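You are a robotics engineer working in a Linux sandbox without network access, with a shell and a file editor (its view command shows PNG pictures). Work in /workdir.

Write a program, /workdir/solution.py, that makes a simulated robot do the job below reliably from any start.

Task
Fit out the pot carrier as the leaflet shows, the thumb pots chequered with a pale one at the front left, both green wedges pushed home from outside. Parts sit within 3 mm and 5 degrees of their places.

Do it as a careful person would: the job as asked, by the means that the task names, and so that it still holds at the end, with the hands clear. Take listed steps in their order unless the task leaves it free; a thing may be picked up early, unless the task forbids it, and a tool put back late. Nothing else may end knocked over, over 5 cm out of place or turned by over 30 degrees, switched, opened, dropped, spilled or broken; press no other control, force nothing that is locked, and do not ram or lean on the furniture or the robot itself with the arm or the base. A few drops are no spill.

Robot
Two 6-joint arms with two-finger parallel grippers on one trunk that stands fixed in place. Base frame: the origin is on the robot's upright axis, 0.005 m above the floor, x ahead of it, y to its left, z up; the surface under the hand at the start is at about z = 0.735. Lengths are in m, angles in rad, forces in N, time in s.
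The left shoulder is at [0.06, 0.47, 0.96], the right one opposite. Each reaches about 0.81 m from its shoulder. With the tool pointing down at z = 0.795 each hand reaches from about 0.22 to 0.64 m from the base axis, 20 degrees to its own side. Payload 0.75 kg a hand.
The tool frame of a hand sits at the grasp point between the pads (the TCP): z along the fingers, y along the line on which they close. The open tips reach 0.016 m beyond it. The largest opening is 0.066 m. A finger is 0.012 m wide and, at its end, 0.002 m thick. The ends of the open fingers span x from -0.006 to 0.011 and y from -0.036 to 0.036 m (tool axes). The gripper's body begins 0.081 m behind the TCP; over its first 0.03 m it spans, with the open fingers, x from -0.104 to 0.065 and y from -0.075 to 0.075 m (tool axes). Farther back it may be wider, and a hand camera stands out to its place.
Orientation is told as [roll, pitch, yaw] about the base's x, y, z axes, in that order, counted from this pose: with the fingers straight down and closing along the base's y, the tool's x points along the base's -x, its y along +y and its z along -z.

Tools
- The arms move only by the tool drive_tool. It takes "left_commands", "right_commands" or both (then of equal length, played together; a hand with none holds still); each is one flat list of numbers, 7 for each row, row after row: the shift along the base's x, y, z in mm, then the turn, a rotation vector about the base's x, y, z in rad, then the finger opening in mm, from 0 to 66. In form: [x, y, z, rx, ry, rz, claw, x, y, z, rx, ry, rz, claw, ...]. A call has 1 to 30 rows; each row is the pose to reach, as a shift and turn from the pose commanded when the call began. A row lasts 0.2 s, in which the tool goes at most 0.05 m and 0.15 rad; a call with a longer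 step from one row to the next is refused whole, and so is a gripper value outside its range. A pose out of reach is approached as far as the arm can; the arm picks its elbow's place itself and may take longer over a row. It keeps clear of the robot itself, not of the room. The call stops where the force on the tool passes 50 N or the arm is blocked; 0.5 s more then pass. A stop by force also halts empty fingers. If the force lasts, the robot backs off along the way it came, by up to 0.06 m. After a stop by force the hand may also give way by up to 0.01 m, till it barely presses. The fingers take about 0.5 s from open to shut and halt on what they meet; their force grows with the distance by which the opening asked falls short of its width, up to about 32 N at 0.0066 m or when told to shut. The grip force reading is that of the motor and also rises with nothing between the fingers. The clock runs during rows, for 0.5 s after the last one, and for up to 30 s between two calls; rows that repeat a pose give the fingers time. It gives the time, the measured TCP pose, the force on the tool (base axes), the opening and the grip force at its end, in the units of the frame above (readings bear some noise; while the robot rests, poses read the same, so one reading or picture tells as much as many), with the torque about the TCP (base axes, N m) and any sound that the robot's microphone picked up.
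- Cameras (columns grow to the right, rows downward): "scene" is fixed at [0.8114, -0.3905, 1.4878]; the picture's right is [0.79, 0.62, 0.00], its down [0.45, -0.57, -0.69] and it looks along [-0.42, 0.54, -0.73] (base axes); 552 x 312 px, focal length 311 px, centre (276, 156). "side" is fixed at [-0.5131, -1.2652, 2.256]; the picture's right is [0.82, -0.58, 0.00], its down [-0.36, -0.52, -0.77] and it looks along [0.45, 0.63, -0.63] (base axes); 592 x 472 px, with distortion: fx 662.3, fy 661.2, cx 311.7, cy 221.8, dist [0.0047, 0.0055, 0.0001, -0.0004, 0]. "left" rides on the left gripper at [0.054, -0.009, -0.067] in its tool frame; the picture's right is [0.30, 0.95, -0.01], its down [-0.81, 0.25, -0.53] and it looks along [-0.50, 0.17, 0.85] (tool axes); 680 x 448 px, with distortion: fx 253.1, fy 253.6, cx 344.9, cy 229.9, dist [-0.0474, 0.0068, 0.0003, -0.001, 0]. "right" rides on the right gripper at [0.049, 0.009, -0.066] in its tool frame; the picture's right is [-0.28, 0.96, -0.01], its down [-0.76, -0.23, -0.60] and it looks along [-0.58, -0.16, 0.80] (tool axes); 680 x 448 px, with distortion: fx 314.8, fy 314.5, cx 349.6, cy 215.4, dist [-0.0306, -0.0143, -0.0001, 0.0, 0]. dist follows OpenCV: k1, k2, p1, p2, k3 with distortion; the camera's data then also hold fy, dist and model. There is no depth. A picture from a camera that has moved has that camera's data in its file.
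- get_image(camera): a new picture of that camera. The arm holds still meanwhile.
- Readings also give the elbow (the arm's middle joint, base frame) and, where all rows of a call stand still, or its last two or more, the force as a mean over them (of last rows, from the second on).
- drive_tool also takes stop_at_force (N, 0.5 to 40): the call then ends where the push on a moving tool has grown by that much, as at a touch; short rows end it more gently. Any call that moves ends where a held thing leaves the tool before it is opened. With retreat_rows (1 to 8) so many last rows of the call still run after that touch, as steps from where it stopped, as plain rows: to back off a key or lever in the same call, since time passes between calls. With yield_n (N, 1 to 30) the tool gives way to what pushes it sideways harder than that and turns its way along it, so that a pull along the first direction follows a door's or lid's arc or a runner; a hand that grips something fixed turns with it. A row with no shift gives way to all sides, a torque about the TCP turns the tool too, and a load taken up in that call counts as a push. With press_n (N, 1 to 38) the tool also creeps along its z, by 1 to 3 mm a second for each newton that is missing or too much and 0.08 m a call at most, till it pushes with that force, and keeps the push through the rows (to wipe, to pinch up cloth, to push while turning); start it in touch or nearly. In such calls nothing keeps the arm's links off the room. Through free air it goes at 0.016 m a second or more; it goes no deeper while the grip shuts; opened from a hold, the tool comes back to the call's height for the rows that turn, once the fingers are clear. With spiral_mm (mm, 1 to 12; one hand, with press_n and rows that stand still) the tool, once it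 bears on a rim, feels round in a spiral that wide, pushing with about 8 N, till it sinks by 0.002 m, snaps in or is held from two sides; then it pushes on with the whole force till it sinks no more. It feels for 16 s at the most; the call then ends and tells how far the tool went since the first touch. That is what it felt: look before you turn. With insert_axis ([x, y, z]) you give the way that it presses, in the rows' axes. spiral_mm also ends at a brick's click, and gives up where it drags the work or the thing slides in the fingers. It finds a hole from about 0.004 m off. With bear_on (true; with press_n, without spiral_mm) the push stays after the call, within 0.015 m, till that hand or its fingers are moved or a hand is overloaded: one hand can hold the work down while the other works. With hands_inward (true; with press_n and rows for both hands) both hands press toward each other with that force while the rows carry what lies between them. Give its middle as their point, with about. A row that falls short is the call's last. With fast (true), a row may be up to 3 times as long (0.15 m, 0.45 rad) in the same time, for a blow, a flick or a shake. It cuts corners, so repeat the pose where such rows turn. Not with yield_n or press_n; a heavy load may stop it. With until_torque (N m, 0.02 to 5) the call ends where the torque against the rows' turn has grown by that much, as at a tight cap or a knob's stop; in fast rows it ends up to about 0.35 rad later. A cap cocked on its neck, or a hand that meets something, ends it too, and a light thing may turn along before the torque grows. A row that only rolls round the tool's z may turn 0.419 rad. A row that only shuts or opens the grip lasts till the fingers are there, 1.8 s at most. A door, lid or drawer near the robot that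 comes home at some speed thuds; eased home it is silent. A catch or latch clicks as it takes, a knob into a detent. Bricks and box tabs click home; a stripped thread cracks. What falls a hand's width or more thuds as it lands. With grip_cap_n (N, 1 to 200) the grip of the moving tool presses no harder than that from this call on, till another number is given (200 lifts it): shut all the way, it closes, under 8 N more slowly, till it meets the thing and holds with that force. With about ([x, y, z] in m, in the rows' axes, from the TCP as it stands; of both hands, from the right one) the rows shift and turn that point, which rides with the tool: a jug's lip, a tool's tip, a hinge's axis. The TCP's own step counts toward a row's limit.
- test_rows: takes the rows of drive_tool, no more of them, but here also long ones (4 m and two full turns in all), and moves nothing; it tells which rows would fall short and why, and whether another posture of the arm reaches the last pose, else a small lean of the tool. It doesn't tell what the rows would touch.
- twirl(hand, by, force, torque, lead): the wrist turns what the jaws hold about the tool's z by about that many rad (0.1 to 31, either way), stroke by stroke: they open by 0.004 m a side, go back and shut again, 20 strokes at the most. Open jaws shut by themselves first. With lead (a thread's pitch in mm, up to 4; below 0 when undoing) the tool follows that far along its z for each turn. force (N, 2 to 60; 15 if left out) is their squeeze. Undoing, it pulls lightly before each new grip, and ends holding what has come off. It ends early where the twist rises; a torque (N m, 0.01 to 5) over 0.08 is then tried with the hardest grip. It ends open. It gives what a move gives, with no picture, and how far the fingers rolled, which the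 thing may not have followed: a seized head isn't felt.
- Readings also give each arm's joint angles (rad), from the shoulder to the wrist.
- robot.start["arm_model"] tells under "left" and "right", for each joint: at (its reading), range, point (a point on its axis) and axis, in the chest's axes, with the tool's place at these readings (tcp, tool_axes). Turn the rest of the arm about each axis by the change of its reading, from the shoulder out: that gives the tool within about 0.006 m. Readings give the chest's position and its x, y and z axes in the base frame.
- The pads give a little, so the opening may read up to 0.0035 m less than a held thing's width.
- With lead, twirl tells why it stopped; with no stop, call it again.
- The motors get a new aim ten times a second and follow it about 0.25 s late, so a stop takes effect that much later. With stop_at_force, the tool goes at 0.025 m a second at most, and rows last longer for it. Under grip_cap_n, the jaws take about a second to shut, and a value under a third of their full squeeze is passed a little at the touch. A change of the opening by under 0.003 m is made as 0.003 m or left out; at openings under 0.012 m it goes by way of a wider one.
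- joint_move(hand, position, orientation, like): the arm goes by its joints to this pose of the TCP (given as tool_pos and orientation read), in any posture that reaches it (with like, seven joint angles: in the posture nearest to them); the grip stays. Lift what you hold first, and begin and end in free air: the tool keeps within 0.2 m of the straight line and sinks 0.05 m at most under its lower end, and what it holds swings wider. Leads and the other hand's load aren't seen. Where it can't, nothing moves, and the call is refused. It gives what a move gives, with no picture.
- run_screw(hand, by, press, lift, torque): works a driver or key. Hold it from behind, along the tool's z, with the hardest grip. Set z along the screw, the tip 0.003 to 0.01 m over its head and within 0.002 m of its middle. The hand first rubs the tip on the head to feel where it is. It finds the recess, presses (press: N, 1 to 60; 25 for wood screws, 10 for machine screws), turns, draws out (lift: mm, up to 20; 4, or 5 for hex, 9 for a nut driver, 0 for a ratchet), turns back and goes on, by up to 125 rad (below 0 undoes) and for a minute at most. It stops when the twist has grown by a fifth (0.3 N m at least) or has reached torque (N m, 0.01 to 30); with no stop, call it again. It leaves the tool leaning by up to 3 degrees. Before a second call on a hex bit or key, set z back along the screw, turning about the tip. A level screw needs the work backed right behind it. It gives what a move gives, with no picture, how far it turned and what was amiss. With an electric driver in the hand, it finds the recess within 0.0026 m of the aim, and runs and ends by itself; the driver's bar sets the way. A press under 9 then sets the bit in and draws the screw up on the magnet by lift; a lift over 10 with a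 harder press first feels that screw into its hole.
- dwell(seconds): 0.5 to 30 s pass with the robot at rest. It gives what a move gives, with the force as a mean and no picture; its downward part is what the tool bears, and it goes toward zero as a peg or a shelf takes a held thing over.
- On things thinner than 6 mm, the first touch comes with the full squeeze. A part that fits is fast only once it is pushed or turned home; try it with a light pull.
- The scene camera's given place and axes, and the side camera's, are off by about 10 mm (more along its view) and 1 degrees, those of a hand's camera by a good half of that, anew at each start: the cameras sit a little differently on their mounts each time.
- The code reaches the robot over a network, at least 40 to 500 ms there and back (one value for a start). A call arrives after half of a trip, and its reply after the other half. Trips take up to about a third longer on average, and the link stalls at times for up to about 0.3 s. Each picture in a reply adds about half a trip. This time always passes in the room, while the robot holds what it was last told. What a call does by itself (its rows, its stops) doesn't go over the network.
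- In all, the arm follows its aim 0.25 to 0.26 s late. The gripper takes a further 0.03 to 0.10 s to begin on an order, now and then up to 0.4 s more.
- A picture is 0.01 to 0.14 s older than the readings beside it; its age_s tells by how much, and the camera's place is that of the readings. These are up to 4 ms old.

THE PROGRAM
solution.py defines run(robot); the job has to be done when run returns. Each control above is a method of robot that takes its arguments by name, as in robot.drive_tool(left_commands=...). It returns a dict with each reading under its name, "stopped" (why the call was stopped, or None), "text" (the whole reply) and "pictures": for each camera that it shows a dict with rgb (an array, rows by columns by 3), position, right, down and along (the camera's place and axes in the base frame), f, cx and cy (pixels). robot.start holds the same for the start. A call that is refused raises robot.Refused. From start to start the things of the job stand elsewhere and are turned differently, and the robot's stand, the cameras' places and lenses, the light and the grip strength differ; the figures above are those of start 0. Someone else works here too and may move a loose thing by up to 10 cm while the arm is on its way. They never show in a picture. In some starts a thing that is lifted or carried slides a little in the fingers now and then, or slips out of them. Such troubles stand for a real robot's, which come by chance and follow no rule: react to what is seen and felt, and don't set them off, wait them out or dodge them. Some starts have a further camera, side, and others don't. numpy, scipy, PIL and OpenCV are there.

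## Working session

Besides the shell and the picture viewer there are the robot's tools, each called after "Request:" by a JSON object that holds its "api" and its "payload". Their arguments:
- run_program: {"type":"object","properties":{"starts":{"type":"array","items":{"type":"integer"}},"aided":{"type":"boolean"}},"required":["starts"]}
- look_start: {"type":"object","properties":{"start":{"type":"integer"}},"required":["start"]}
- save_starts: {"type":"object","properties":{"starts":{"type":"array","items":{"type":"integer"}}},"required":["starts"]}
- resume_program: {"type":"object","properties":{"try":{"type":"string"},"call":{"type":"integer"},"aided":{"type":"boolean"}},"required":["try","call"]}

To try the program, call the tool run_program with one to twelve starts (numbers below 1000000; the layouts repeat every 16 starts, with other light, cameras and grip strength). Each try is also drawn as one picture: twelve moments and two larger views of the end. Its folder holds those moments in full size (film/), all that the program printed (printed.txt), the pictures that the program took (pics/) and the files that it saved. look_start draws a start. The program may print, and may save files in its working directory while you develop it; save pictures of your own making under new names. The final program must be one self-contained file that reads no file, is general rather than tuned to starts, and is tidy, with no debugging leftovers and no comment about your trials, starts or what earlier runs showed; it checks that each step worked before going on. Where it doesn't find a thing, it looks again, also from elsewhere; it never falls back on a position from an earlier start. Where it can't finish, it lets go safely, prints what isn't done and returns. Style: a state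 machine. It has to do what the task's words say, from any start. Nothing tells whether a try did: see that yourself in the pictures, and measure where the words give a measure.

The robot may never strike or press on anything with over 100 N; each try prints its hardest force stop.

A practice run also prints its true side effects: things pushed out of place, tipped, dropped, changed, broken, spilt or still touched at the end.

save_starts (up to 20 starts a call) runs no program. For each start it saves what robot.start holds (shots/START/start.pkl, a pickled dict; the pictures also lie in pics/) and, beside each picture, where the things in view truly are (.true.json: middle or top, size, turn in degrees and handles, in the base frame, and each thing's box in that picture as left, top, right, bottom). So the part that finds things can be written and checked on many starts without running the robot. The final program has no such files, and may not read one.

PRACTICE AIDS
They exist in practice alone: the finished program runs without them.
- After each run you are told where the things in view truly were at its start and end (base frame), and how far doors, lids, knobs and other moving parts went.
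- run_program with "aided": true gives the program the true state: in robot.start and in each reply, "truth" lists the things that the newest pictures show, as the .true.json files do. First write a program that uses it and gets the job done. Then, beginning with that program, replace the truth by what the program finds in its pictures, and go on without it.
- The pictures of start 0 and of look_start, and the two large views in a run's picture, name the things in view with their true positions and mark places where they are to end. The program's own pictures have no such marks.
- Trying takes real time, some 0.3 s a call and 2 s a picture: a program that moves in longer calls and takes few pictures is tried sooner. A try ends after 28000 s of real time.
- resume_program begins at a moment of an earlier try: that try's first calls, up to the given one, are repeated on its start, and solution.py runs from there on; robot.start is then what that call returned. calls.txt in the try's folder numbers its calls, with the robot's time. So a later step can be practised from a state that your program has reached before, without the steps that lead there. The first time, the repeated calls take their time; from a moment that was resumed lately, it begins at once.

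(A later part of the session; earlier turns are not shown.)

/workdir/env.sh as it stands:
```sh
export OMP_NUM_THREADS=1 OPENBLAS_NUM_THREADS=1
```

```bash
cd /workdir && cat src/g_plan.py src/h_eyes.py
```

```text
# ---------------------------------------------------------------- seats, grips and plans

class Seat:
    """Where a part is to be set down: its pose on a parent, and the way in.

    The part comes from the direction `way`, and first meets something `entry` mm from home.
    """

    def __init__(self, name, kind, parent, home, entry=0.0, way=UP, pale=None):
        self.name, self.kind, self.parent, self.home = name, kind, parent, home
        self.entry, self.own_way, self.pale = entry * MM, np.array(way, float), pale
        self.tight = parent.kind == "carrier" and kind != "pot"
        self.part, self.tries = None, 0

    @property
    def way(self):
        return self.parent.place[:3, :3] @ self.own_way

    def places(self, scale):
        """All the poses in which the part looks as it should."""
        homes = [self.home @ twin for twin in twins(self.kind)]
        return [self.parent.place @ pose(home[:3, 3] * scale, home[:3, :3]) for home in homes]

    def nearest(self, place, scale):
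        return max(self.places(scale), key=lambda home: np.trace((inv(home) @ place)[:3, :3]))


@functools.lru_cache(None)
def twins(kind):
    """The turns that leave a part as it looks."""
    rolled = pose(UP * SOLIDS[kind].high[2], rot_x(np.pi))
    others = {"wedge": [rolled], "handle": [HALF_TURN, rolled, HALF_TURN @ rolled]}
    return [np.eye(4)] + others.get(kind, [HALF_TURN])


def leaflet_steps(carrier):
    """The carrier's seats in the leaflet's order."""
    def seat(name, kind, x, y, z, yaw, entry, **more):
        return Seat(name, kind, carrier, flat_pose(x * MM, y * MM, z * MM, yaw), entry, **more)

    seats = [seat("long divider", "long divider", 0, 0, FLOOR, 0, RIM - FLOOR)]
    for name, x in (("middle", 0), ("left", -PITCH), ("right", PITCH)):
        seats.append(seat(name + " short divider", "short divider", x, 0, FLOOR, np.pi / 2,
                          RIM - FLOOR))
    seats.append(seat("sign", "sign", 0, SIGN_SLOT, SIGN_FOOT, 0, RIM - SIGN_FOOT))
    for pale, column in itertools.product((True, False), range(4)):
        front = (column % 2 == 0) == pale
        name = f"{'pale' if pale else 'dark'} pot {column + 1} at the {'front' if front else 'back'}"
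        seats.append(seat(name, "pot", (column - 1.5) * PITCH, PITCH / (-2 if front else 2), FLOOR,
                          0, RIM - FLOOR, pale=pale))
    seats.append(seat("handle", "handle", 0, 0, SHOULDER_TOP, 0, TENON_TOP - SHOULDER_TOP))
    for name, side in (("left", -1), ("right", 1)):
        seats.append(seat(name + " wedge", "wedge", side * (POST_OUT + WEDGE_NECK), 0,
                          SHOULDER_TOP + HANDLE_THICK, np.pi * (side > 0), 27.1, way=(side, 0, 0)))
    return seats


PINCH = np.array([TIP_MIDDLE, 0, TIP - 4]) * MM


class Grip:
    """A way to hold a part. The finger ends reach down to `foot` and close along `across`."""

    def __init__(self, foot, down, across, tilt, width, cost):
        self.width, self.cost = width, cost + (tilt / (50 * DEG)) ** 2
        self.point = foot - down * (4 * np.cos(tilt) + 5.3 * abs(np.sin(tilt))) * MM
        along = rot_exp(across * tilt) @ down
        rot = np.array([np.cross(across, along), across, along]).T
        self.local = pose(self.point - rot @ PINCH, rot)
        self.give = np.cross(down, across) if width < 0.01 else down

    def slack(self, angle):
        """The tool's pose where the closing fingers have yet to turn the part by this angle."""
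        return pose(self.point, rot_exp(self.give * angle)) @ pose(-self.point) @ self.local


def grips_for(kind, scale):
    x_axis, y_axis = np.eye(3)[:2]
    sites = {
        "long divider": [((x, 0, 15), y_axis, 7.8, (x / 45) ** 2)
                         for x in (-80, -42, -20, 20, 42, 80)],
        "short divider": [((x, 0, 15), y_axis, 7.8, (x / 45) ** 2)
                          for x in (-42, -31, -22, 0, 22, 31, 42)],
        "sign": [((x, 0, SIGN_HIGH - 12.5), y_axis, 3.9, (x / 20) ** 2) for x in (-14, 0, 14)],
        "pot": [((0, 0, POT_RIM - 13), x_axis, 40, 0), ((0, 0, POT_RIM - 13), y_axis, 42, 0)],
        "handle": [((x, 0, 1.5), y_axis, 33.8, (x / 22) ** 2) for x in (-40, -18, 0, 18, 40)],
        "wedge": [((-15, 0, 1.2), y_axis, 19.6, 0)],
    }[kind]
    return [Grip(np.array(foot) * MM * scale, -UP, across * flip, tilt * DEG, width * MM * scale, cost)
            for foot, across, width, cost in sites
            for flip in (1, -1) for tilt in range(-60, 61, 10)]


class Move:
    """One hand takes a part with a grip and sets it into a seat."""

    def __init__(self, hand, part, grip, slack, opening, seat, twin):
        self.hand, self.part, self.grip, self.slack = hand, part, grip, slack
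        self.opening, self.seat, self.twin = opening, seat, twin


def rise_of(tool):
    """The steepest way up that stays in the plane between the fingers."""
    return unit(UP - tool[:3, 1] * tool[2, 1])


class Planner:
    """Weighs grips by the arm's posture and by the room that the hand has."""

    LET_GO = 0.011

    def __init__(self, scene, part):
        self.scene, self.part = scene, part
        self.others = scene.shapes([part])
        self.grips = grips_for(part.kind, scene.scale)

    def crowding(self, hand, tool, gap, place):
        scene, own = self.scene, [self.scene.shape(self.part, place)]
        shapes = hand.chain.shapes(tool, gap)
        body = room_for(scene, shapes[2:], self.others + own, 0.025)
        if body < 0.005 or clearance(shapes[:2], own, 0.003) < 0.003:
            return np.inf
        fingers = clearance(shapes[:2], self.others, 0.007)
        if fingers < 0.0005 or min(s.corners()[:, 2].min() for s in shapes[:2]) < scene.table_z:
            return np.inf
        return (((0.025 - body) / 0.01) ** 2 + ((0.007 - fingers) / 0.004) ** 2
                + 30 * scene.ground.risk(shapes[2], scene.table_z))

    @staticmethod
    def strain(hand, tool, way):
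        return max(hand.chain.strain(tool), hand.chain.strain(shifted(tool, way)))

    def pick(self, hand, grip, place, slacks=(0,)):
        """The cost of taking the part from a pose, with the best slack and opening."""
        options = []
        for slack in np.array(slacks) * DEG:
            tool = place @ grip.slack(slack)
            cost = self.strain(hand, tool, UP * 0.03) + abs(slack) / (6 * DEG)
            options += [(cost + extra, (slack, min(OPEN, grip.width + 2 * margin)))
                        for margin, extra in ((0.013, 0), (0.009, 0.2), (0.0055, 0.8))]
        return cheapest(options, lambda o: self.crowding(hand, place @ grip.slack(o[0]), o[1], place))

    def put(self, hand, grip, seat):
        """The cost of setting the part into a seat, and which way round that is best done."""
        places = seat.places(self.scene.scale)
        options = [(self.strain(hand, place @ grip.local, seat.way * (seat.entry + 0.012)), k)
                   for k, place in enumerate(places)]
        return cheapest(options, lambda k: self.crowding(hand, places[k] @ grip.local,
                                                         grip.width + self.LET_GO, places[k]))

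    def picks(self):
        """Cost, slack and opening for each hand and grip that can take the part where it is."""
        loose = self.scene.shape(self.part).corners()[:, 2].min() < self.scene.table_z + 2.3 * MM
        slacks = (0, -10, 10, -20, 20, -28, 28, -36, 36) if loose else (0, -7, 7)
        found = {(hand, grip): self.pick(hand, grip, self.part.place, slacks)
                 for hand in self.scene.hands.values() for grip in self.grips}
        return {key: value for key, value in found.items() if value[0] < np.inf}

    def direct(self, seat):
        """The cost of the best single move into the seat, and that move."""
        put = functools.lru_cache(None)(lambda key: self.put(*key, seat))
        options = [(cost + key[1].cost, key) for key, (cost, _) in self.picks.items()]
        cost, key = cheapest(options, lambda key: 1.5 * put(key)[0])
        if key is None:
            return np.inf, None
        return cost, Move(key[0], self.part, key[1], *self.picks[key][1], seat, put(key)[1])

    def free_places(self):
        """Poses at which the part may stand on bare table, well apart from the rest."""
        scene, ground = self.scene, self.scene.ground
        free = ground.table_top() & (ground.height == 0)
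        for shape in self.others:
            free &= ~ground.under(shape)
        room = ndimage.distance_transform_edt(free) * ground.CELL
        outline = self.part.solid.outline * scene.scale
        places = [flat_pose(x, y, scene.table_z, yaw)
                  for x, y in ground.spots[::3, ::3][room[::3, ::3] > 0.035]
                  for yaw in np.arange(0, 2 * np.pi, np.pi / 6)]
        return [p for p in places if room[ground.cells(apply(p, outline))].min() > 0.024]

    def by_way_of_table(self, seat):
        """The cost of the best pair of moves with a stop on the table, and the first of them."""
        def few(costs):
            ranked = sorted((key for key in costs if costs[key] < np.inf), key=costs.get)
            return {key: costs[key] for key in ranked[:5]}

        firsts = few({key: cost + key[1].cost for key, (cost, _) in self.picks.items()})
        seconds = few({(hand, grip): 1.5 * self.put(hand, grip, seat)[0] + grip.cost
                       for hand in self.scene.hands.values() for grip in self.grips})
        options = []
        for place in self.free_places() if firsts and seconds else []:
            a, b = (min(((cost + hand.chain.strain(shifted(place @ grip.local, UP * 0.02)), hand, grip)
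                         for (hand, grip), cost in keys.items()), key=lambda option: option[0])
                    for keys in (firsts, seconds))
            options.append((a[0] + b[0] + 2 * np.linalg.norm((place - self.part.place)[:3, 3]),
                            (place, a[1:], b[1:])))
        cost, best = cheapest(options, lambda o: sum(
            self.crowding(hand, o[0] @ grip.local, min(OPEN, grip.width + 0.02), o[0])
            for hand, grip in o[1:]))
        if best is None:
            return np.inf, None
        place, key, _ = best
        local = inv(self.scene.table.place) @ place
        stop = Seat("table", self.part.kind, self.scene.table,
                    pose(local[:3, 3] / self.scene.scale, local[:3, :3]))
        return cost + 3, Move(key[0], self.part, key[1], *self.picks[key][1], stop, 0)


def plan_move(scene, parts, seat):
    """The next move that brings one of these parts toward the seat, or None."""
    planners = [Planner(scene, part) for part in parts]
    plans = [planner.direct(seat) for planner in planners]
    if min(cost for cost, _ in plans) > 7:
        easiest = min(planners, key=lambda p: min((c for c, _ in p.picks.values()), default=np.inf))
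        plans.append(easiest.by_way_of_table(seat))
    return min(plans, key=lambda plan: plan[0])


# ---------------------------------------------------------------- looking

def about_pinch(part, spread):
    """A covariance that is given at the finger ends, told in the held part's own axes."""
    carry = adjoint(inv(part.local) @ pose(PINCH))
    return carry @ spread @ carry.T


def jolt(body):
    """How far a body may have moved since it was last seen."""
    if isinstance(body.parent, Hand):
        return about_pinch(body, doubt((3, 0.4, 3), (1.5, 4, 1.5)))
    if body.kind == "carrier":
        return doubt((3, 3, 0.05), (0.02, 0.02, 1.2))
    if body.parent.kind == "carrier":
        return doubt(2.5, np.minimum(4, 0.25 / np.ptp(body.solid.corners, axis=0)[[2, 0, 0]]))
    return in_own_axes(doubt((5, 5, 0.3), (0.5, 0.5, min(8, 0.25 / body.solid.radius))), body.place)


class Eyes:
    """Takes the hand cameras to where they can see, and keeps the scene up to date."""

    SPOTS = {"left": ((0.33, 0.18), (0.5, 0.1), (0.58, 0.25), (0.66, 0.44), (0.5, 0.5), (0.31, 0.48)),
             "right": ((0.33, -0.12), (0.55, -0.12), (0.52, 0.12), (0.35, 0.1))}

    def __init__(self, scene, arms):
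        self.scene, self.arms = scene, arms
        self.random = np.random.default_rng(0)

    def look(self, hand, *focus, wide=False):
        """Takes a picture and fits the bodies in focus; if wide, all the others nearby too."""
        scene, picture = self.scene, self.arms[hand].snap()
        near = [body for body in scene.bodies if wide and body not in focus
                and np.linalg.norm((body.place - picture.camera)[:3, 3]) < 0.42]
        bodies = sorted([*focus, *near], key=lambda body: body.kind != "carrier")
        for body in bodies:
            body.seen = scene.see(picture, body, jolt(body) if body in focus else None)
            if body.seen is False and body not in focus:
                body.seen = scene.see(picture, body, jolt(body))
            if body.seen:
                body.misses = 0
            elif body.fit.count > 80:
                body.misses += 1
        if wide:
            self.map_ground([picture])
        return picture

    def map_ground(self, pictures):
        for picture in pictures:
            self.scene.ground.take_in(picture, self.scene.table_z)
        for body in self.scene.bodies:
            if not isinstance(body.parent, Hand):
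                self.scene.ground.account_for(self.scene.shape(body))

    def go_see(self, hand, points, distance, slant, **wishes):
        """Takes a hand to a viewpoint; False if there is none within its reach."""
        arm = self.arms[hand]
        tool = viewpoint(self.scene, arm, points, distance, slant, **wishes)
        return tool is not None and arm.travel(tool)

    def make_room(self, hand):
        """Sends the other hand out of the way."""
        self.arms[self.scene.other_hand(hand)].park()

    def scan(self, hand, spots):
        """Pictures of the table round each spot, from changing sides."""
        pictures, sides = [], []
        self.make_room(hand)
        for x, y in spots:
            middle = np.array([x, y, self.scene.table_z + 0.02])
            points = middle + np.array(list(itertools.product((-0.07, 0, 0.07), (-0.1, 0, 0.1), (0,))))
            if self.go_see(hand, points, 0.33, 25, floor=0.23, unlike=[middle + s for s in sides[-2:]]):
                pictures.append(self.look(hand, wide=True))
                sides.append(pictures[-1].camera[:3, 3] - middle)
        return pictures

    def scan_table(self, scatter=0.0):
        return [picture for name, spots in self.SPOTS.items() for picture in self.scan(
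            self.scene.hands[name], self.random.normal(spots, scatter))]

    def scan_round(self, point):
        hand = min(self.arms, key=lambda h: np.linalg.norm(h.chain.shoulder - point))
        turn = self.random.uniform(0, 2 * np.pi)
        return self.scan(hand, [(point + rot_z(turn + k * np.pi / 2)[:, 0] * 0.06)[:2]
                                for k in range(4)])

    def settle(self, pictures):
        """Maps the ground anew from pictures that were taken before the arms' errors were known."""
        scene = self.scene
        scene.ground = Ground(scene.own_width)
        with scene.looking_back():
            for picture in pictures:
                scene.recall(picture)
        self.map_ground(pictures)
        scene.ground.find_wall()

    def find_missing(self, pictures):
        """Searches the pictures for all the parts that aren't known."""
        scene = self.scene
        with scene.looking_back():
            for kind, count in COUNTS.items():
                if kind == "sign" and not scene.of_kind("stand"):
                    for stand in find_parts(scene, pictures, "sign in stand", 1, [(np.eye(3), np.pi)]):
                        stand.kind = "stand"
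                        scene.add(kind, shifted(stand.place, UP * STAND_FLOOR * MM), doubt(1, 1.5))
                missing = count - len(scene.of_kind(kind))
                if missing:
                    find_parts(scene, pictures, kind, missing, [(np.eye(3), PERIODS.get(kind, np.pi))])
        self.map_ground([])

    def points_on(self, body, place=None):
        outline = self.scene.shape(body, place).outline()
        outline = outline[outline[:, 2] >= np.median(outline[:, 2])]
        return outline[::max(1, len(outline) // 24)]

    def inspect(self, hand, part, views, *with_it):
        """Looks at a part from that many sides; whether it showed."""
        eyes, shown = [], 0
        for _ in range(views + 1):
            distance = 0.15 + 0.6 * part.solid.radius
            if shown < views and self.go_see(hand, self.points_on(part), distance, 35,
                                             but=[part], unlike=eyes):
                picture = self.look(hand, part, *with_it, wide=True)
                eyes.append(picture.camera[:3, 3])
                shown += bool(part.seen)
        return shown > 0
```

```bash
cd /workdir && cat src/i_job.py dev/hooks.py dev/rec.py dev/ed.py dev/tv.py dev/ov.py dev/rp.py dev/build.py
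```

```text
# ---------------------------------------------------------------- the job

class State(enum.Enum):
    SURVEY = "survey"
    CHOOSE = "choose"
    SEARCH = "search"
    PICK = "pick"
    CARRY = "carry"
    FIT = "fit"
    RELEASE = "release"
    CHECK = "check"
    PRESS = "press"
    RECOVER = "recover"
    REVIEW = "review"
    FINISH = "finish"
    END = "end"


class Fitter:
    """The state machine: each state is a method that returns the next state."""

    def __init__(self, robot):
        self.robot, self.scene = robot, Scene(robot.start)
        self.arms = {hand: Arm(robot, self.scene, hand) for hand in self.scene.hands.values()}
        self.eyes = Eyes(self.scene, self.arms)
        self.carrier = self.seat = self.move = self.watcher = None
        self.seats, self.done = [], set()
        self.troubles = self.searches = self.reviews = 0

    def run(self):
        state = State.SURVEY
        while state is not State.END:
            try:
                state = getattr(self, state.value)()
            except (Trouble, self.robot.Refused) as trouble:
                state = self.after_trouble(state, trouble)
        undone = [seat.name for seat in self.seats if seat not in self.done]
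        if undone or not self.seats:
            print("Not done:", ", ".join(undone) or "everything, as the carrier wasn't found")
        else:
            print("The pot carrier is fitted out.")

    def after_trouble(self, state, trouble):
        print(f"{state.value}: {trouble}")
        self.troubles += 1
        if state is State.FINISH:
            return State.END
        return State.RECOVER if self.troubles < 12 else State.FINISH

    # ------------------------------------------------------------ helpers

    @property
    def arm(self):
        return self.arms[self.move.hand]

    def loose_parts(self, seat):
        parts = [part for part in self.scene.of_kind(seat.kind)
                 if all(part is not other.part for other in self.seats)]
        if seat.pale is None or not parts:
            return parts
        shades = {pot: np.median(pot.shades) for pot in self.scene.of_kind("pot") if pot.shades}
        middle = np.mean(np.percentile(list(shades.values()), (20, 80)))
        return [pot for pot in parts if pot in shades and (shades[pot] > middle) == seat.pale]

    def errors(self, part, seat):
        """How far the part's corners are beside their way in, and how far each has yet to go."""
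        corners = np.array(list(itertools.product(*zip(part.solid.low, part.solid.high))))
        home = seat.nearest(part.place, self.scene.scale)
        goals = apply(home, corners * self.scene.scale)
        apart = apply(part.place, corners * self.scene.scale) - goals
        leading = (goals - goals.mean(0)) @ seat.way < 0
        to_go = apart @ seat.way
        beside = (apart - np.outer(to_go, seat.way)) @ home[:3, :3]
        return np.abs(beside[leading]).max(), to_go[leading]

    def is_home(self, seat, slack=1.0):
        part, scale = seat.part, self.scene.scale
        middle = pose(part.solid.middle * scale)
        error = offset(seat.nearest(part.place, scale) @ middle, part.place @ middle)
        return (np.linalg.norm(error[:3]) < 1.9 * MM * slack
                and np.linalg.norm(error[3:]) < 3.6 * DEG * slack
                and self.errors(part, seat)[1].max() < 1.9 * MM * slack)

    def tool_for(self, height):
        """The tool's pose with the held part that far from home."""
        seat, part = self.move.seat, self.move.part
        home = seat.places(self.scene.scale)[self.move.twin]
        return shifted(home, seat.way * height) @ inv(part.local)

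    def check_hold(self):
        move = self.move
        if move.hand.gap < max(move.grip.width - 0.006, 0.0003):
            self.lose(move.part)
            raise Trouble(f"the {move.part.kind} is not in the fingers")

    def lose(self, part):
        self.scene.remove(part)
        self.last_seen = part.place[:3, 3]
        for seat in self.seats:
            if seat.part is part:
                seat.part = None
                self.done.discard(seat)

    def watch(self):
        """Measures the part against the carrier, from its own hand and from the other."""
        part = self.move.part
        if part.parent is self.move.hand:
            self.check_hold()
            self.scene.loosen(part, about_pinch(part, doubt(0.1, (0.1, 0.15, 0.1))))
        self.scene.loosen(self.carrier, doubt((0.15, 0.15, 0), (0, 0, 0.05)))
        marks = [seat.part for seat in self.done if part.kind == "pot" and seat.kind in SLATS
                 or seat.kind == "handle"]
        seen = False
        for hand in filter(None, (self.move.hand, self.watcher)):
            self.eyes.look(hand, self.carrier, *marks, part)
            seen = seen or part.seen
        return seen

    def line_up(self, height, tolerance, tries):
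        """Brings the held part onto its way in, that far from home."""
        for _ in range(tries):
            self.arm.glide(self.tool_for(height))
            seen = self.watch()
            if seen and self.errors(self.move.part, self.move.seat)[0] < tolerance:
                return
        if not seen or self.carrier.misses > 2:
            raise Trouble(f"the {self.move.part.kind} can't be seen against the carrier")

    def rock(self, height):
        """Lets the part bear lightly where it caught, and moves it in small loops."""
        part, goal = self.move.part, self.tool_for(height)
        middle = pose(apply(goal @ part.local, part.solid.middle))
        first = unit(np.cross(self.move.seat.way, self.carrier.place[:3, 1]))
        poses = []
        for k, size in enumerate(np.r_[np.linspace(0.5, 1.6, 14), np.linspace(1.4, 0, 6)] * MM):
            shift = size * (np.cos(k * 1.1) * first + np.sin(k * 1.1) * self.carrier.place[:3, 1])
            turn = rot_z(np.sin(k * 0.45) * size * 0.5 / max(part.solid.radius, 0.04))
            poses.append(middle @ pose(shift, turn) @ inv(middle) @ goal)
        self.arm.follow([self.move.hand.reading_for(p) for p in poses], touching=True)

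    def feed(self):
        """Feeds the part in by short steps; whether it got home."""
        part, seat, caught = self.move.part, self.move.seat, 0
        left = self.errors(part, seat)[1].max()
        while left > 0.9 * MM and caught < (3 if left > 2 * MM else 1):
            step = 0.008 if seat.tight and left > seat.entry - 0.003 else 0.012
            height = max(left - (0.005 if caught else step), -0.002)
            if caught:
                self.rock(height)
            else:
                self.arm.glide(self.tool_for(height), 0.004, touching=True)
            self.watch()
            before, left = left, self.errors(part, seat)[1].max()
            caught = 0 if before - left > 0.55 * (before - max(height, 0)) else caught + 1
        return left < 2 * MM

    # ------------------------------------------------------------ states

    def survey(self):
        scene, pictures = self.scene, []
        with scene.looking_back():
            for name, hand in scene.hands.items():
                picture = scene.take_in(hand, self.robot.start["pictures"][name])
                scene.see_fingers(picture)
                hand.table_hue = picture.table_hue
                pictures.append(picture)
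        self.eyes.map_ground(pictures)
        for scatter in (0, 0.04, 0.08):
            pictures += self.eyes.scan_table(scatter)
            with scene.looking_back():
                self.carrier = find_carrier(scene, pictures)
            if self.carrier:
                self.eyes.settle(pictures)
                self.eyes.find_missing(pictures)
                self.seats, self.last_seen = leaflet_steps(self.carrier), None
                return State.CHOOSE
        return State.FINISH

    def choose(self):
        seat = self.seat = next((seat for seat in self.seats if seat not in self.done), None)
        if seat is None:
            return State.REVIEW
        if len(self.scene.of_kind(seat.kind)) < COUNTS[seat.kind]:
            return State.SEARCH
        parts = [seat.part] if seat.part else self.loose_parts(seat)
        self.move = plan_move(self.scene, parts, seat)[1] if parts else None
        seat.tries += 1
        if self.move is None or seat.tries > 6:
            print(f"There is no way left to fit the {seat.name}.")
            return State.FINISH
        return State.PICK

    def search(self):
        self.searches += 1
        if self.searches > 6:
            print(f"A {self.seat.kind} is nowhere to be seen.")
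            return State.FINISH
        near, self.last_seen = self.last_seen, None
        self.eyes.find_missing(self.eyes.scan_table(0.04) if near is None
                               else self.eyes.scan_round(near))
        return State.CHOOSE

    def pick(self):
        move, arm, scene = self.move, self.arm, self.scene
        hand, part = move.hand, move.part

        def goal(height):
            tool = part.place @ move.grip.slack(move.slack)
            return shifted(tool, rise_of(tool) * height)

        self.eyes.make_room(hand)
        self.watcher, arm.claw = None, move.opening
        arm.go_above(goal(0.03))
        self.eyes.look(hand, part, wide=True)
        if not part.seen and not self.eyes.inspect(hand, part, 1):
            self.lose(part)
            raise Trouble(f"the {part.kind} is no longer where it was")
        arm.reach(goal(0.03))
        self.eyes.look(hand, part)
        for height, tolerance in ((0.03, (3, 2, 8)), (0, (1.5, 1.0, 1.5))):
            for _ in range(4):
                miss = np.abs(offset(hand.place @ pose(PINCH), goal(height) @ pose(PINCH))[:3])
                if (miss > np.array(tolerance) * MM).any():
                    arm.glide(goal(height), 0.008)
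                    self.eyes.look(hand, part)
            if part.misses:
                raise Trouble(f"the {part.kind} doesn't show between the fingers")
        arm.set_claw(0)
        scene.put(part, hand, hand.place @ inv(move.grip.local), np.zeros((6, 6)))
        scene.loosen(part, jolt(part))
        self.check_hold()
        arm.glide(shifted(hand.place, UP * 0.04), 0.01, touching=True)
        self.check_hold()
        self.eyes.look(hand, part)
        return State.CARRY

    def carry(self):
        move, arm, seat = self.move, self.arm, self.move.seat
        clear = seat.entry + 0.018
        arm.go_above(self.tool_for(clear))
        self.check_hold()
        self.eyes.look(move.hand, self.carrier, move.part, wide=True)
        if seat.parent is self.carrier:
            other = self.scene.other_hand(move.hand)
            entering = self.tool_for(seat.entry / 2) @ move.part.local
            keep_off = arm.shapes(self.tool_for(0)) + arm.shapes(self.tool_for(clear + 0.03))
            if self.eyes.go_see(other, self.eyes.points_on(move.part, entering), 0.22, 55,
                                but=[move.part], keep_off=keep_off):
                self.watcher = other
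                self.eyes.look(other, self.carrier, move.part, wide=True)
        arm.reach(shifted(self.tool_for(clear), UP * 0.012 * (1 - seat.way[2])))
        self.watch()
        return State.FIT

    def fit(self):
        seat = self.move.seat
        for _ in range(4):
            self.line_up(seat.entry + 0.004, (0.6 if seat.tight else 2) * MM, 5)
            if self.feed():
                return State.RELEASE
        raise Trouble(f"the {seat.name} won't go in")

    def release(self):
        move, arm = self.move, self.arm
        arm.follow([move.hand.read], touching=True)
        place = move.part.place
        arm.set_claw(move.grip.width + Planner.LET_GO)
        self.scene.put(move.part, move.seat.parent, place, doubt(1, 1))
        move.seat.part = move.part
        arm.glide(shifted(move.hand.place, UP * 0.04), 0.01)
        return State.CHECK

    def check(self):
        seat = self.move.seat
        seen = self.watch()
        if seat is not self.seat:
            return State.CHOOSE
        if not (seen and self.is_home(seat, 0.75)):
            seen = self.eyes.inspect(self.move.hand, seat.part, 2, self.carrier)
        if not seen:
            self.lose(seat.part)
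            raise Trouble(f"the {seat.name} doesn't show in its seat")
        if self.is_home(seat):
            self.done.add(seat)
        return State.CHOOSE

    def recover(self):
        for hand, arm in self.arms.items():
            if self.scene.held_by(hand):
                return State.RELEASE
            arm.rise()
        return State.CHOOSE if self.seats else State.SURVEY

    def review(self):
        return State.FINISH

    def finish(self):
        for arm in self.arms.values():
            arm.park()
        return State.END


def run(robot):
    Fitter(robot).run()


# ---- dev hooks (logging only)
import pickle as _pk2, time as _tm2
_LOG = open('trace.txt', 'w'); _SN = open('snaps.pkl', 'wb'); _F = []
def _say(*a): print(REC.n, *a, file=_LOG, flush=True)
def _wrap(cls, name, before=None, after=None):
    f = getattr(cls, name)
    def g(self, *a, **k):
        if before: before(self, *a, **k)
        r = f(self, *a, **k)
        if after: after(self, r, *a, **k)
        return r
    setattr(cls, name, g)
def _err(part, seat, scale):
    m = pose(part.solid.middle * scale); e = offset(seat.nearest(part.place, scale) @ m, part.place @ m)
    return '[%.1f %.1f %.1f | %.1f %.1f %.1f]' % (*e[:3] / MM, *e[3:] / DEG)
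def _after_look(self, p, hand, *focus, wide=False):
    sc = self.scene; F = _F[0]
    fit = [b for b in sc.bodies if b.fit is not None and b.fit.picture is p and b.fit.count >= 25]
    s = ' '.join('%s%s%.2f/%d' % (b.kind[:2], '' if b.seen else '!', b.fit.share, b.fit.count) for b in fit if b in focus or not b.seen)
    m = F.move
    if m and m.part in focus:
        if F.state == 'pick' and m.part.parent is not m.hand:
            e = offset(m.part.place @ m.grip.slack(m.slack) @ pose(PINCH), m.hand.place @ pose(PINCH)); s += ' tool[%.1f %.1f %.1f | %.1f %.1f %.1f]' % (*e[:3] / MM, *e[3:] / DEG)
        elif m.seat: s += ' ' + _err(m.part, m.seat, sc.scale)
        if m.part.parent is m.hand:
            e = offset(pose(PINCH), m.part.local @ m.grip.local @ pose(PINCH)); s += ' in[%.1f %.1f %.1f | %.1f %.1f %.1f] gap %.1f' % (*e[:3] / MM, *e[3:] / DEG, m.hand.gap / MM)
        if F.carrier in focus: s += ' car %.1f %.1f %.1f' % (*F.carrier.place[:2, 3] / MM, yaw_of(F.carrier.place) / DEG)
    _say('  look', hand.name[0], s)
    _pk2.dump(dict(n=REC.n, scale=sc.scale, camera=p.camera, hands={h.name: (h.place, h.gap) for h in sc.hands.values()}, table_z=sc.table_z, bodies=[(b.kind, b.place, b in fit and b.seen) for b in sc.bodies]), _SN); _SN.flush()
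_wrap(Eyes, 'look', after=_after_look)
_wrap(Fitter, '__init__', after=lambda s, *a: _F.append(s))
def _state(name):
    def before(s):
        s.state = name; m = s.move
        _say(name.upper(), *([s.seat.name, '->', m.seat.name, m.hand.name, 'at', m.part.place[:3, 3].round(3), 'x %.0f tilt %.0f slack %.0f open %.0f' % (m.grip.point[0] / MM, np.arccos(np.clip(-m.grip.local[2, 2], -1, 1)) / DEG, m.slack / DEG, m.opening / MM)] if name == 'pick' else []), 'cpu %.0f' % _tm2.process_time())
        if name in ('choose', 'finish', 'recover'):
            keep = [(b, b.fit) for b in s.scene.bodies]
            for b, _ in keep: b.fit = None
            try: _pk2.dump(_plain(s), open('scene%04d.pkl' % REC.n, 'wb'))
            except Exception as e: _say('dump failed', e)
            for b, f in keep: b.fit = f
    return before
def _plain(s):
    sc = s.scene; g = sc.ground
    return dict(scale=sc.scale, table=sc.table.local, ground=dict(height=g.height.astype(np.float16), seen_past=g.seen_past, wall=g.wall),
                hands={n: dict(errors=h.errors, read=h.read, gap=h.gap, mount=h.camera.local, hue=h.table_hue) for n, h in sc.hands.items()},
                bodies=[(b.kind, b.place, getattr(b.parent, 'kind', None) or b.parent.name, b.shades, next((t.name for t in s.seats if t.part is b), None)) for b in sc.bodies], done=[t.name for t in s.done])
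for _s in State:
    if hasattr(Fitter, _s.value): _wrap(Fitter, _s.value, before=_state(_s.value))
_wrap(Fitter, 'after_trouble', before=lambda s, st, t: _say('TROUBLE', t))
_wrap(Fitter, 'rock', before=lambda s, *a: _say(' rock'))
_wrap(Fitter, 'feed', before=lambda s, *a: _say(' feed'))


# ---- dev recorder
import pickle as _pk, time as _tm, traceback as _tb
np.set_printoptions(suppress=True, linewidth=200)
class _Rec:
    def __init__(s, robot):
        s.r = robot; s.start = robot.start; s.Refused = robot.Refused; s.f = open('log.pkl', 'wb'); s.n = 0; s.wall = 0
        s.put('start', {}, robot.start)
    def put(s, name, kw, r):
        e = {k: v for k, v in r.items() if k != 'pictures'}
        e['pictures'] = {c: {k: v for k, v in p.items() if k != 'rgb'} for c, p in r.get('pictures', {}).items()}
        e.update(call=name, kw=kw, n=s.n); _pk.dump(e, s.f); s.f.flush()
    def __getattr__(s, name):
        def f(**kw):
            t = _tm.time(); s.n += 1; r = getattr(s.r, name)(**kw); s.wall += _tm.time() - t; s.put(name, kw, r); return r
        return f
_run = run
def run(robot):
    global REC
    REC = _Rec(robot); t = _tm.time()
    try: _run(REC)
    except Exception: print(_tb.format_exc()[-1500:])
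    print('calls', REC.n, 'wall %.0f robot %.0f cpu %.0f' % (_tm.time() - t, REC.wall, _tm.process_time()))
def sub(f,a,b,n=1):
    import glob
    f=glob.glob('/workdir/src/'+f+'*.py')[0] if '/' not in f else f
    s=open(f).read();assert a in s,(f,a);open(f,'w').write(s.replace(a,b,n))
def cut(f,a,b,new):
    import glob
    f=glob.glob('/workdir/src/'+f+'*.py')[0] if '/' not in f else f
    s=open(f).read();i=s.index(a);j=s.index(b,i+1) if b else len(s);open(f,'w').write(s[:i]+new+s[j:])
# tv.py run start from to : compact trace
import sys,re,glob
d=glob.glob(f'/workdir/runs/{int(sys.argv[1]):03d}_start{sys.argv[2]}')[0];a,b=(int(sys.argv[3]),int(sys.argv[4])) if len(sys.argv)>3 else (0,10**6)
for l in open(d+'/trace.txt'):
    n=int(l.split()[0])
    if len(sys.argv)<=3 and not re.search('PICK|TROUBLE|SEARCH|PRESS|REVIEW|FINISH|HAND|NOTE',l): continue
    if a<=n<=b: print(re.sub(r' +',' ',re.sub(r'cpu \d+|look','',l)).replace(' 0.',' .').replace('-0.','-.').replace(' | ','|').strip()[:170])
# ov.py run start n[,n...] [zoom] [cols]: pictures with the believed edges
from tr import *
import rp
L=rp.load(sys.argv[1],sys.argv[2]);f=open(L[0]['dir']+'/snaps.pkl','rb');S={}
while True:
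    try: s=pickle.load(f);S[s['n']]=s
    except Exception: break
ims=[];z=float(sys.argv[4]) if len(sys.argv)>4 else 1
for a in sys.argv[3].split(','):
    n=int(a.rstrip('p'));e=[e for e in L if e['n']==n][0];c=e['kw']['camera'];p=Picture(rp.full(e)['pictures'][c]);s=S[n];F=[]
    sh=[Shape(SOLIDS[k],inv(s['camera'])@T,s['scale']) for k,T,_ in s['bodies']];fi=[(x,0) for T,g in s['hands'].values() for x in finger_shapes(inv(s['camera'])@T,g)]
    for (k,T,seen),me in zip(s['bodies'],sh):
        if a[-1]!='p': F.append((EdgeFit(p,SOLIDS[k],me.place,s['scale'],[(x,0) for x in sh if x is not me]+fi),(0,0,255) if k=='carrier' else (255,0,0) if seen else (255,255,0)))
    im=draw(p,F,z);cv2.putText(im,a,(3,15),0,.5,(255,255,0));ims.append(im)
grid(ims,int(sys.argv[5]) if len(sys.argv)>5 else 2)
import pickle,glob,cv2,os
def load(run,start=''):
    d=glob.glob(f'/workdir/runs/{int(run):03d}_start{start if start!="" else "*"}')[0];f=open(d+'/log.pkl','rb');L=[]
    while True:
        try: L.append(pickle.load(f))
        except Exception: break
    fs=sorted(glob.glob(d+'/pics/*.png'),key=lambda f:int(os.path.basename(f).split('_')[0]))
    L[0]['files']={c:f'{d}/pics/000_{c}.png' for c in L[0]['pictures']};fs=[f for f in fs if not os.path.basename(f).startswith('000_')]
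    for e,f in zip([e for e in L if e['call']=='get_image'],fs): e['files']={e['kw']['camera']:f}
    L[0]['start']=int(d.split('start')[-1].split('_')[0]);L[0]['dir']=d
    return L
def full(e):
    return {**e,'pictures':{c:{**p,'rgb':cv2.imread(e['files'][c])[:,:,::-1].copy()} for c,p in e['pictures'].items()}}
import glob,sys
def source(extra=()):
    return ''.join(open(f).read() for f in sorted(glob.glob('/workdir/src/*.py'))+list(extra))
if __name__=='__main__':
    open('/workdir/dev/lib.py','w').write(source())
    if len(sys.argv)>1: open('/workdir/solution.py','w').write(source([a for a in sys.argv[1:] if a!='final']))
```

```bash
cd /workdir && . env.sh && ls runs/008_start15 | head -30 && cd dev && python3 tv.py 8 15 && python3 tv.py 8 15 24 130
```

```text
calls.txt
film
film.png
log.pkl
pics
printed.txt
scene0022.pkl
scene0068.pkl
scene0118.pkl
scene0175.pkl
scene0233.pkl
scene0280.pkl
scene0300.pkl
scene0301.pkl
scene0311.pkl
scene0319.pkl
scene0320.pkl
scene0328.pkl
scene0329.pkl
scene0340.pkl
scene0364.pkl
scene0372.pkl
scene0374.pkl
scene0384.pkl
scene0400.pkl
scene0401.pkl
snaps.pkl
solution.py
trace.txt
22 PICK long divider -> long divider left at [0.58 .421 .742] x -19 tilt 0 slack 0 open 33
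68 PICK middle short divider -> middle short divider left at [0.271 .257 .742] x 29 tilt 10 slack 0 open 33
118 PICK left short divider -> left short divider left at [0.357 .574 .741] x -20 tilt 30 slack 0 open 33
175 PICK right short divider -> right short divider left at [0.572 .123 .741] x 20 tilt 30 slack 0 open 33
233 PICK sign -> sign left at [0.311 .466 .744] x 0 tilt 10 slack 0 open 30
280 PICK sign -> sign left at [0.392 .149 .734] x -13 tilt 10 slack 10 open 30
300 TROUBLE the sign is not in the fingers
301 SEARCH
311 PICK sign -> sign left at [0.204 .04 .742] x 0 tilt 10 slack 0 open 30
319 TROUBLE the sign doesn't show between the fingers
320 PICK sign -> sign left at [0.207 .042 .745] x 0 tilt 10 slack 0 open 30
328 TROUBLE the sign is no longer where it was
329 SEARCH
340 SEARCH
364 PICK sign -> sign left at [ .217 -.074 .741] x 0 tilt 10 slack 0 open 22
372 TROUBLE the sign is no longer where it was
374 SEARCH
384 PICK sign -> sign left at [ .195 -.051 .741] x 0 tilt 0 slack 0 open 30
400 TROUBLE the sign doesn't show between the fingers
401 FINISH
26 l lo0.96/420 tool[3.5 4.1 -157.7|1.2 -1.1 .2]
28 l lo0.89/420 tool[1.0 2.1 -29.2|-1.1 -.0 .1]
30 l lo0.90/420 tool[1.2 -.2 -28.2|-.1 .1 -.0]
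32 l lo0.89/420 tool[0.3 .2 .3|.2 .3 .1]
35 l lo0.89/403 [291.9 -97.6 31.2|-.6 -.6 -15.9] in[-.3 -.1 -.8|.1 -.7 -.0] gap 6.2
35 CARRY
37 l ca0.84/420 lo0.80/403 [1.8 -.0 176.9|-1.8 -1.1 .0] in[-.4 -.2 -.7|.1 -.7 -.1] gap 6.2 car 462.1 136.6 -94.2
39 r ca0.85/420 lo0.92/420 [2.1 .0 176.2|-6.4 -.6 .8] in[-1.0 -.1 -.4|4.7 -.2 -.9] gap 6.2 car 462.2 136.5 -94.1
41 l ca0.87/420 lo0.73/395 [-1.2 -1.5 48.8|3.9 -.0 -.8] in[-.4 -.0 -.6|.3 -.3 -.4] gap 6.2 car 462.2 136.5 -94.2
42 r ca0.86/420 lo0.85/420 [-1.2 -1.5 48.6|3.9 -.0 -.8] in[-.4 -.0 -.5|.3 -.2 -.4] gap 6.2 car 462.3 136.5 -94.1
42 FIT
44 l ca0.87/420 lo0.81/406 [-2.2 -.5 31.8|-.1 -.0 .1] in[-.4 -.1 -.6|.1 -.4 -.3] gap 6.2 car 462.3 136.5 -94.1
45 r ca0.84/420 lo0.84/420 [-2.2 -.5 32.0|-.1 .1 .1] in[-.3 -.1 -.7|.1 -.3 -.3] gap 6.2 car 462.3 136.4 -94.1
47 l ca0.90/420 lo0.79/404 [0.3 -.6 35.6|-.2 .0 .1] in[-.3 -.1 -.7|.1 -.4 -.3] gap 6.2 car 462.4 136.3 -94.1
48 r ca0.84/420 lo0.79/420 [0.3 -.5 36.0|-.2 .1 .1] in[-.3 -.1 -1.0|.1 -.4 -.3] gap 6.2 car 462.4 136.3 -94.1
50 l ca0.89/420 lo0.78/403 [-.0 -.0 34.5|-.0 -.1 .0] in[-.3 -.1 -.9|.0 -.4 -.2] gap 6.2 car 462.1 136.6 -94.2
51 r ca0.84/420 lo0.79/420 [-.3 -.1 34.4|.0 .2 .0] in[-.1 -.2 -.9|.0 -.1 -.3] gap 6.2 car 462.1 136.6 -94.2
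51 feed
53 l ca0.89/420 lo0.78/403 [-.8 -.1 26.2|-.3 .1 -.3] in[-.1 -.2 -.9|-.0 -.3 -.3] gap 6.2 car 462.2 136.5 -94.2
54 r ca0.85/420 lo0.85/420 [-.7 -.0 26.5|-.4 -.3 -.3] in[-.2 -.1 -.9|.0 -.7 -.2] gap 6.2 car 462.2 136.5 -94.2
56 l ca0.92/420 lo0.82/403 [-.5 .1 15.1|-.3 -.0 -.1] in[-.2 -.2 -.9|.0 -.8 -.2] gap 6.2 car 462.3 136.6 -94.2
57 r ca0.85/420 lo0.82/420 [0.5 .4 15.0|2.4 -.1 -.1] in[-1.1 -.0 -.9|-2.7 -.8 -.3] gap 6.2 car 462.3 136.8 -94.2
59 l ca0.90/420 lo0.82/398 [-.4 -.0 2.8|-2.6 .2 -.1] in[-.5 -.0 -.8|-.2 -.9 -.3] gap 6.2 car 462.3 136.9 -94.3
60 r ca0.88/420 lo0.80/374 [-.5 -.1 2.8|-2.6 .2 -.1] in[-.5 -.1 -.8|-.2 -.9 -.3] gap 6.2 car 462.3 137.2 -94.3
62 l ca0.90/420 lo0.82/404 [0.5 .4 -.1|-.2 .0 -.1] in[-.4 -.1 -.9|-.3 -1.0 -.3] gap 6.2 car 462.5 137.2 -94.4
63 r ca0.87/420 lo0.85/353 [0.6 .4 -.1|-.2 -.0 -.1] in[-.4 -.1 -.9|-.3 -1.0 -.3] gap 6.2 car 462.8 137.2 -94.4
63 RELEASE
66 CHECK
67 l ca0.88/420 lo0.90/420 [0.4 .2 -.2|-.2 -.1 .0] car 462.8 137.1 -94.4
68 r ca0.87/420 lo0.87/388 [0.4 .2 -.1|-.1 -.0 .0] car 462.9 137.2 -94.5
68 CHOOSE
68 PICK middle short divider -> middle short divider left at [0.271 .257 .742] x 29 tilt 10 slack 0 open 33
71 l sh0.94/249 tool[30.1 3.9 -167.2|-.1 -.2 -.0]
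73 l sh0.88/420 tool[6.1 .5 -33.4|-.6 -.4 .2]
75 l sh0.92/420 tool[-.5 -1.1 -2.2|.1 .1 .3]
77 l sh0.92/420 tool[-.7 -1.2 -1.4|.0 -.0 .3]
79 l sh0.91/420 tool[0.3 -1.3 .1|.2 .2 .2]
81 l sh0.88/420 tool[-.3 -.4 .1|.0 -.0 .2]
84 l sh0.92/203 [-201.7 105.9 31.5|.1 .0 84.6] in[0.1 .1 .2|-.2 .1 -.4] gap 6.2
84 CARRY
86 l ca0.90/420 sh0.82/213 [-1.8 -.5 165.7|-1.4 1.4 1.5] in[0.3 .1 .1|-.3 .4 -.5] gap 6.2 car 463.4 137.1 -94.5
88 r ca0.93/420 po!0.61/65 sh0.89/303 [-1.9 -.3 166.4|-1.6 1.5 1.5] in[0.4 -.0 -.5|-.4 .3 -.5] gap 6.2 car 463.3 137.1 -94.5
90 l ca0.91/420 sh0.89/214 [0.9 -1.6 44.1|-.4 -.2 .5] in[0.5 -.1 -.5|-.3 .3 -.4] gap 6.2 car 463.3 137.1 -94.5
91 r ca0.92/420 sh0.86/275 [1.0 -1.6 44.3|-.4 -.2 .5] in[0.5 -.1 -.6|-.3 .4 -.4] gap 6.2 car 463.2 137.2 -94.6
91 FIT
93 l ca0.92/420 sh0.93/215 [1.2 .6 33.2|.1 -.4 -.1] in[0.5 -.1 -.6|-.3 .4 -.4] gap 6.2 car 463.2 137.1 -94.6
94 r ca0.93/420 sh0.80/278 [1.1 .6 33.4|.1 -.3 -.1] in[0.5 -.1 -.7|-.3 .2 -.4] gap 6.2 car 463.2 137.1 -94.6
96 l ca0.90/420 sh0.91/214 [-.6 .1 33.8|.2 -.2 -.1] in[0.5 -.1 -.7|-.3 .3 -.4] gap 6.2 car 463.2 137.3 -94.6
97 r ca0.91/420 sh0.81/278 [-.6 .1 33.9|.2 -.1 -.1] in[0.5 -.1 -.8|-.3 .2 -.4] gap 6.2 car 463.2 137.2 -94.6
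97 feed
99 l ca0.90/420 sh0.94/214 [-.1 -.1 25.7|.0 .0 -.0] in[0.5 -.1 -.8|-.3 .2 -.3] gap 6.2 car 463.1 137.2 -94.6
100 r ca0.91/420 sh0.82/261 [-.0 -.1 25.6|.0 -.0 .0] in[0.5 -.1 -.8|-.3 .3 -.4] gap 6.2 car 463.1 137.2 -94.6
102 l ca0.92/420 sh0.92/187 [0.3 .3 13.2|.2 .1 -.1] in[0.6 -.1 -.8|-.3 .2 -.3] gap 6.2 car 463.2 137.2 -94.6
103 r ca0.94/420 sh0.85/204 [0.4 -.2 12.9|-2.4 -.1 .5] in[0.6 -.2 -.6|-2.7 .5 -1.4] gap 6.2 car 463.2 137.2 -94.6
105 l ca0.93/420 sh0.93/180 [1.2 .1 4.9|2.4 .2 -.2] in[2.3 -.2 -.9|-.4 .4 -.3] gap 6.2 car 463.2 137.2 -94.6
106 r ca0.93/420 sh0.78/162 [0.4 -.2 4.5|.9 -.2 .5] in[1.5 -.3 -.9|-1.7 .7 -1.2] gap 6.2 car 463.4 137.1 -94.7
108 l ca0.92/420 sh0.97/167 [0.8 .3 .3|2.0 .0 -.3] in[1.1 -.1 -.9|-.4 .5 -.2] gap 6.2 car 463.5 137.1 -94.7
109 r ca0.94/420 sh0.78/152 [0.8 .3 .2|2.0 .1 -.3] in[1.0 -.1 -.8|-.4 .5 -.2] gap 6.2 car 463.6 137.0 -94.7
109 RELEASE
112 CHECK
113 l ca0.92/420 sh0.98/388 [1.4 .6 2.1|-.8 -1.2 .1] car 463.7 137.1 -94.7
114 r ca0.93/420 sh0.88/176 [0.9 3.5 1.0|-4.2 -.2 .8] car 463.7 137.0 -94.8
116 l ca0.89/420 sh0.99/327 [-.8 2.1 -.9|5.1 .3 .1] car 463.7 137.0 -94.8
118 l ca0.90/420 sh0.96/268 [0.3 1.2 -.9|.6 -.7 -.4] car 463.7 137.0 -94.8
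118 CHOOSE
118 PICK left short divider -> left short divider left at [0.357 .574 .741] x -20 tilt 30 slack 0 open 33
121 l sh1.00/244 tool[83.2 2.6 -144.4|.3 -.8 .9]
123 l sh0.94/420 tool[18.5 -.9 -31.1|-.8 -1.0 .2]
125 l sh0.95/420 tool[13.9 -.5 -25.5|-.3 -.3 -.2]
127 l sh0.95/420 tool[-.0 -.9 -1.0|.0 -.0 .1]
130 l sh0.86/420 [142.1 -367.6 32.0|-.7 -.3 -46.7] in[-.4 -.2 -.4|-.3 .2 -.6] gap 6.2
130 CARRY
```

View /workdir/start0/pics/000_scene.png

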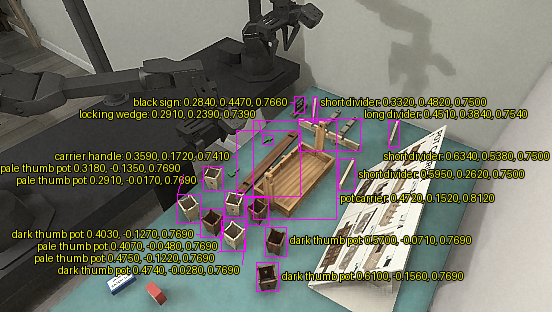

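```bash
cd /workdir && . env.sh && cd dev && python3 tv.py 8 15 233 281 && python3 ov.py 8 15 238p,246p,250p,270p 1 2
```

```text
233 r ca0.90/420 sh0.89/145 [0.5 -.2 .6|-1.2 -.4 .4] car 457.6 134.2 -94.0
233 CHOOSE
233 PICK sign -> sign left at [0.311 .466 .744] x 0 tilt 10 slack 0 open 30
238 l si0.68/61 tool[18.2 .2 -136.7|2.5 -3.0 -1.6]
240 l si0.80/115 tool[4.7 2.1 -30.6|1.2 -.7 -.7]
242 l si0.76/115 tool[5.3 1.8 -28.2|.5 .2 .3]
244 l si0.76/139 tool[-14.6 -.3 -3.8|.3 .2 -.5]
246 l si0.77/136 tool[-5.4 1.3 .2|-.7 1.0 -.7]
248 l si0.73/140 tool[-.7 -.4 1.0|.1 .3 -.0]
251 l si0.65/115 [299.6 105.2 36.1|-.8 -4.9 .8] in[2.7 -.9 7.4|1.4 -4.0 -2.1] gap 2.5
251 CARRY
254 l ca0.90/420 si0.72/113 [-1.7 -3.2 167.7|-.2 3.1 .6] in[6.1 -1.5 10.0|-1.4 -.9 -4.2] gap 2.5 car 459.1 134.4 -94.0
256 l ca0.87/393 si0.73/104 [-.8 -1.7 45.9|.9 -.2 -.3] in[3.4 -2.0 17.3|-2.6 -1.2 -4.6] gap 2.5 car 459.2 134.4 -94.0
256 FIT
258 l ca0.86/390 si0.85/157 [-.7 -.5 32.2|-.4 -.6 .1] in[1.0 -1.9 25.3|-2.4 -2.0 -4.8] gap 2.5 car 459.2 134.4 -94.0
260 l ca0.87/402 si0.81/128 [-6.0 -.5 33.5|.1 5.8 -.3] in[4.6 -1.9 33.2|-2.6 3.7 -4.5] gap 2.5 car 459.2 134.4 -93.9
262 l ca0.88/393 si0.90/133 [-1.2 -.1 34.2|-.2 -1.5 .0] in[4.8 -1.9 41.8|-2.7 2.1 -4.6] gap 2.5 car 459.2 134.3 -93.9
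262 feed
264 l ca0.88/391 si0.87/134 [-.1 -.2 23.4|-.1 .1 .0] in[5.2 -1.9 41.2|-2.6 2.2 -4.4] gap 2.5 car 459.3 134.4 -93.9
266 l ca0.86/420 si0.87/130 [-.3 -.2 14.9|.0 -.2 -.2] in[5.7 -2.2 39.5|-2.5 2.1 -4.3] gap 2.5 car 459.3 134.4 -93.9
268 l ca0.87/401 si0.89/127 [-1.7 -.5 13.4|-.9 3.2 -.2] in[7.6 -3.3 30.8|-1.5 5.6 -4.2] gap 2.5 car 459.3 134.4 -93.9
268 rock
270 l ca0.86/416 si0.82/110 [-12.2 -.4 7.8|.2 6.0 -1.2] in[15.9 -3.4 34.2|-1.6 11.7 -3.4] gap 2.5 car 459.4 134.4 -93.9
272 l ca0.92/405 si0.82/130 [-16.7 -.1 -7.7|-.8 9.7 -1.2] in[26.9 -4.5 44.5|-.3 21.5 -2.5] gap 2.5 car 459.5 134.3 -93.8
272 RELEASE
275 CHECK
276 l ca0.85/420 si0.89/93 [-15.7 -.3 -7.7|-1.1 9.9 -1.0] car 459.6 134.2 -93.7
278 l ca0.83/420 si0.79/84 [-15.5 -1.7 -6.1|-2.6 7.3 -1.2] car 460.0 134.2 -93.6
280 l ca0.88/420 lo!0.42/420 sh!0.49/166 sh!0.43/142 si0.77/97 [-7.3 -4.9 -8.2|2.2 7.7 4.0] car 460.1 134.2 -93.5
280 CHOOSE
280 PICK sign -> sign left at [0.392 .149 .734] x -13 tilt 10 slack 10 open 30Traceback (most recent call last):
  File "/workdir/dev/ov.py", line 10, in <module>
    n=int(a.rstrip('p'));e=[e for e in L if e['n']==n][0];c=e['kw']['camera'];p=Picture(rp.full(e)['pictures'][c]);s=S[n];F=[]
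                                                            ~~~~~~~^^^^^^^^^^
KeyError: 'camera'
```

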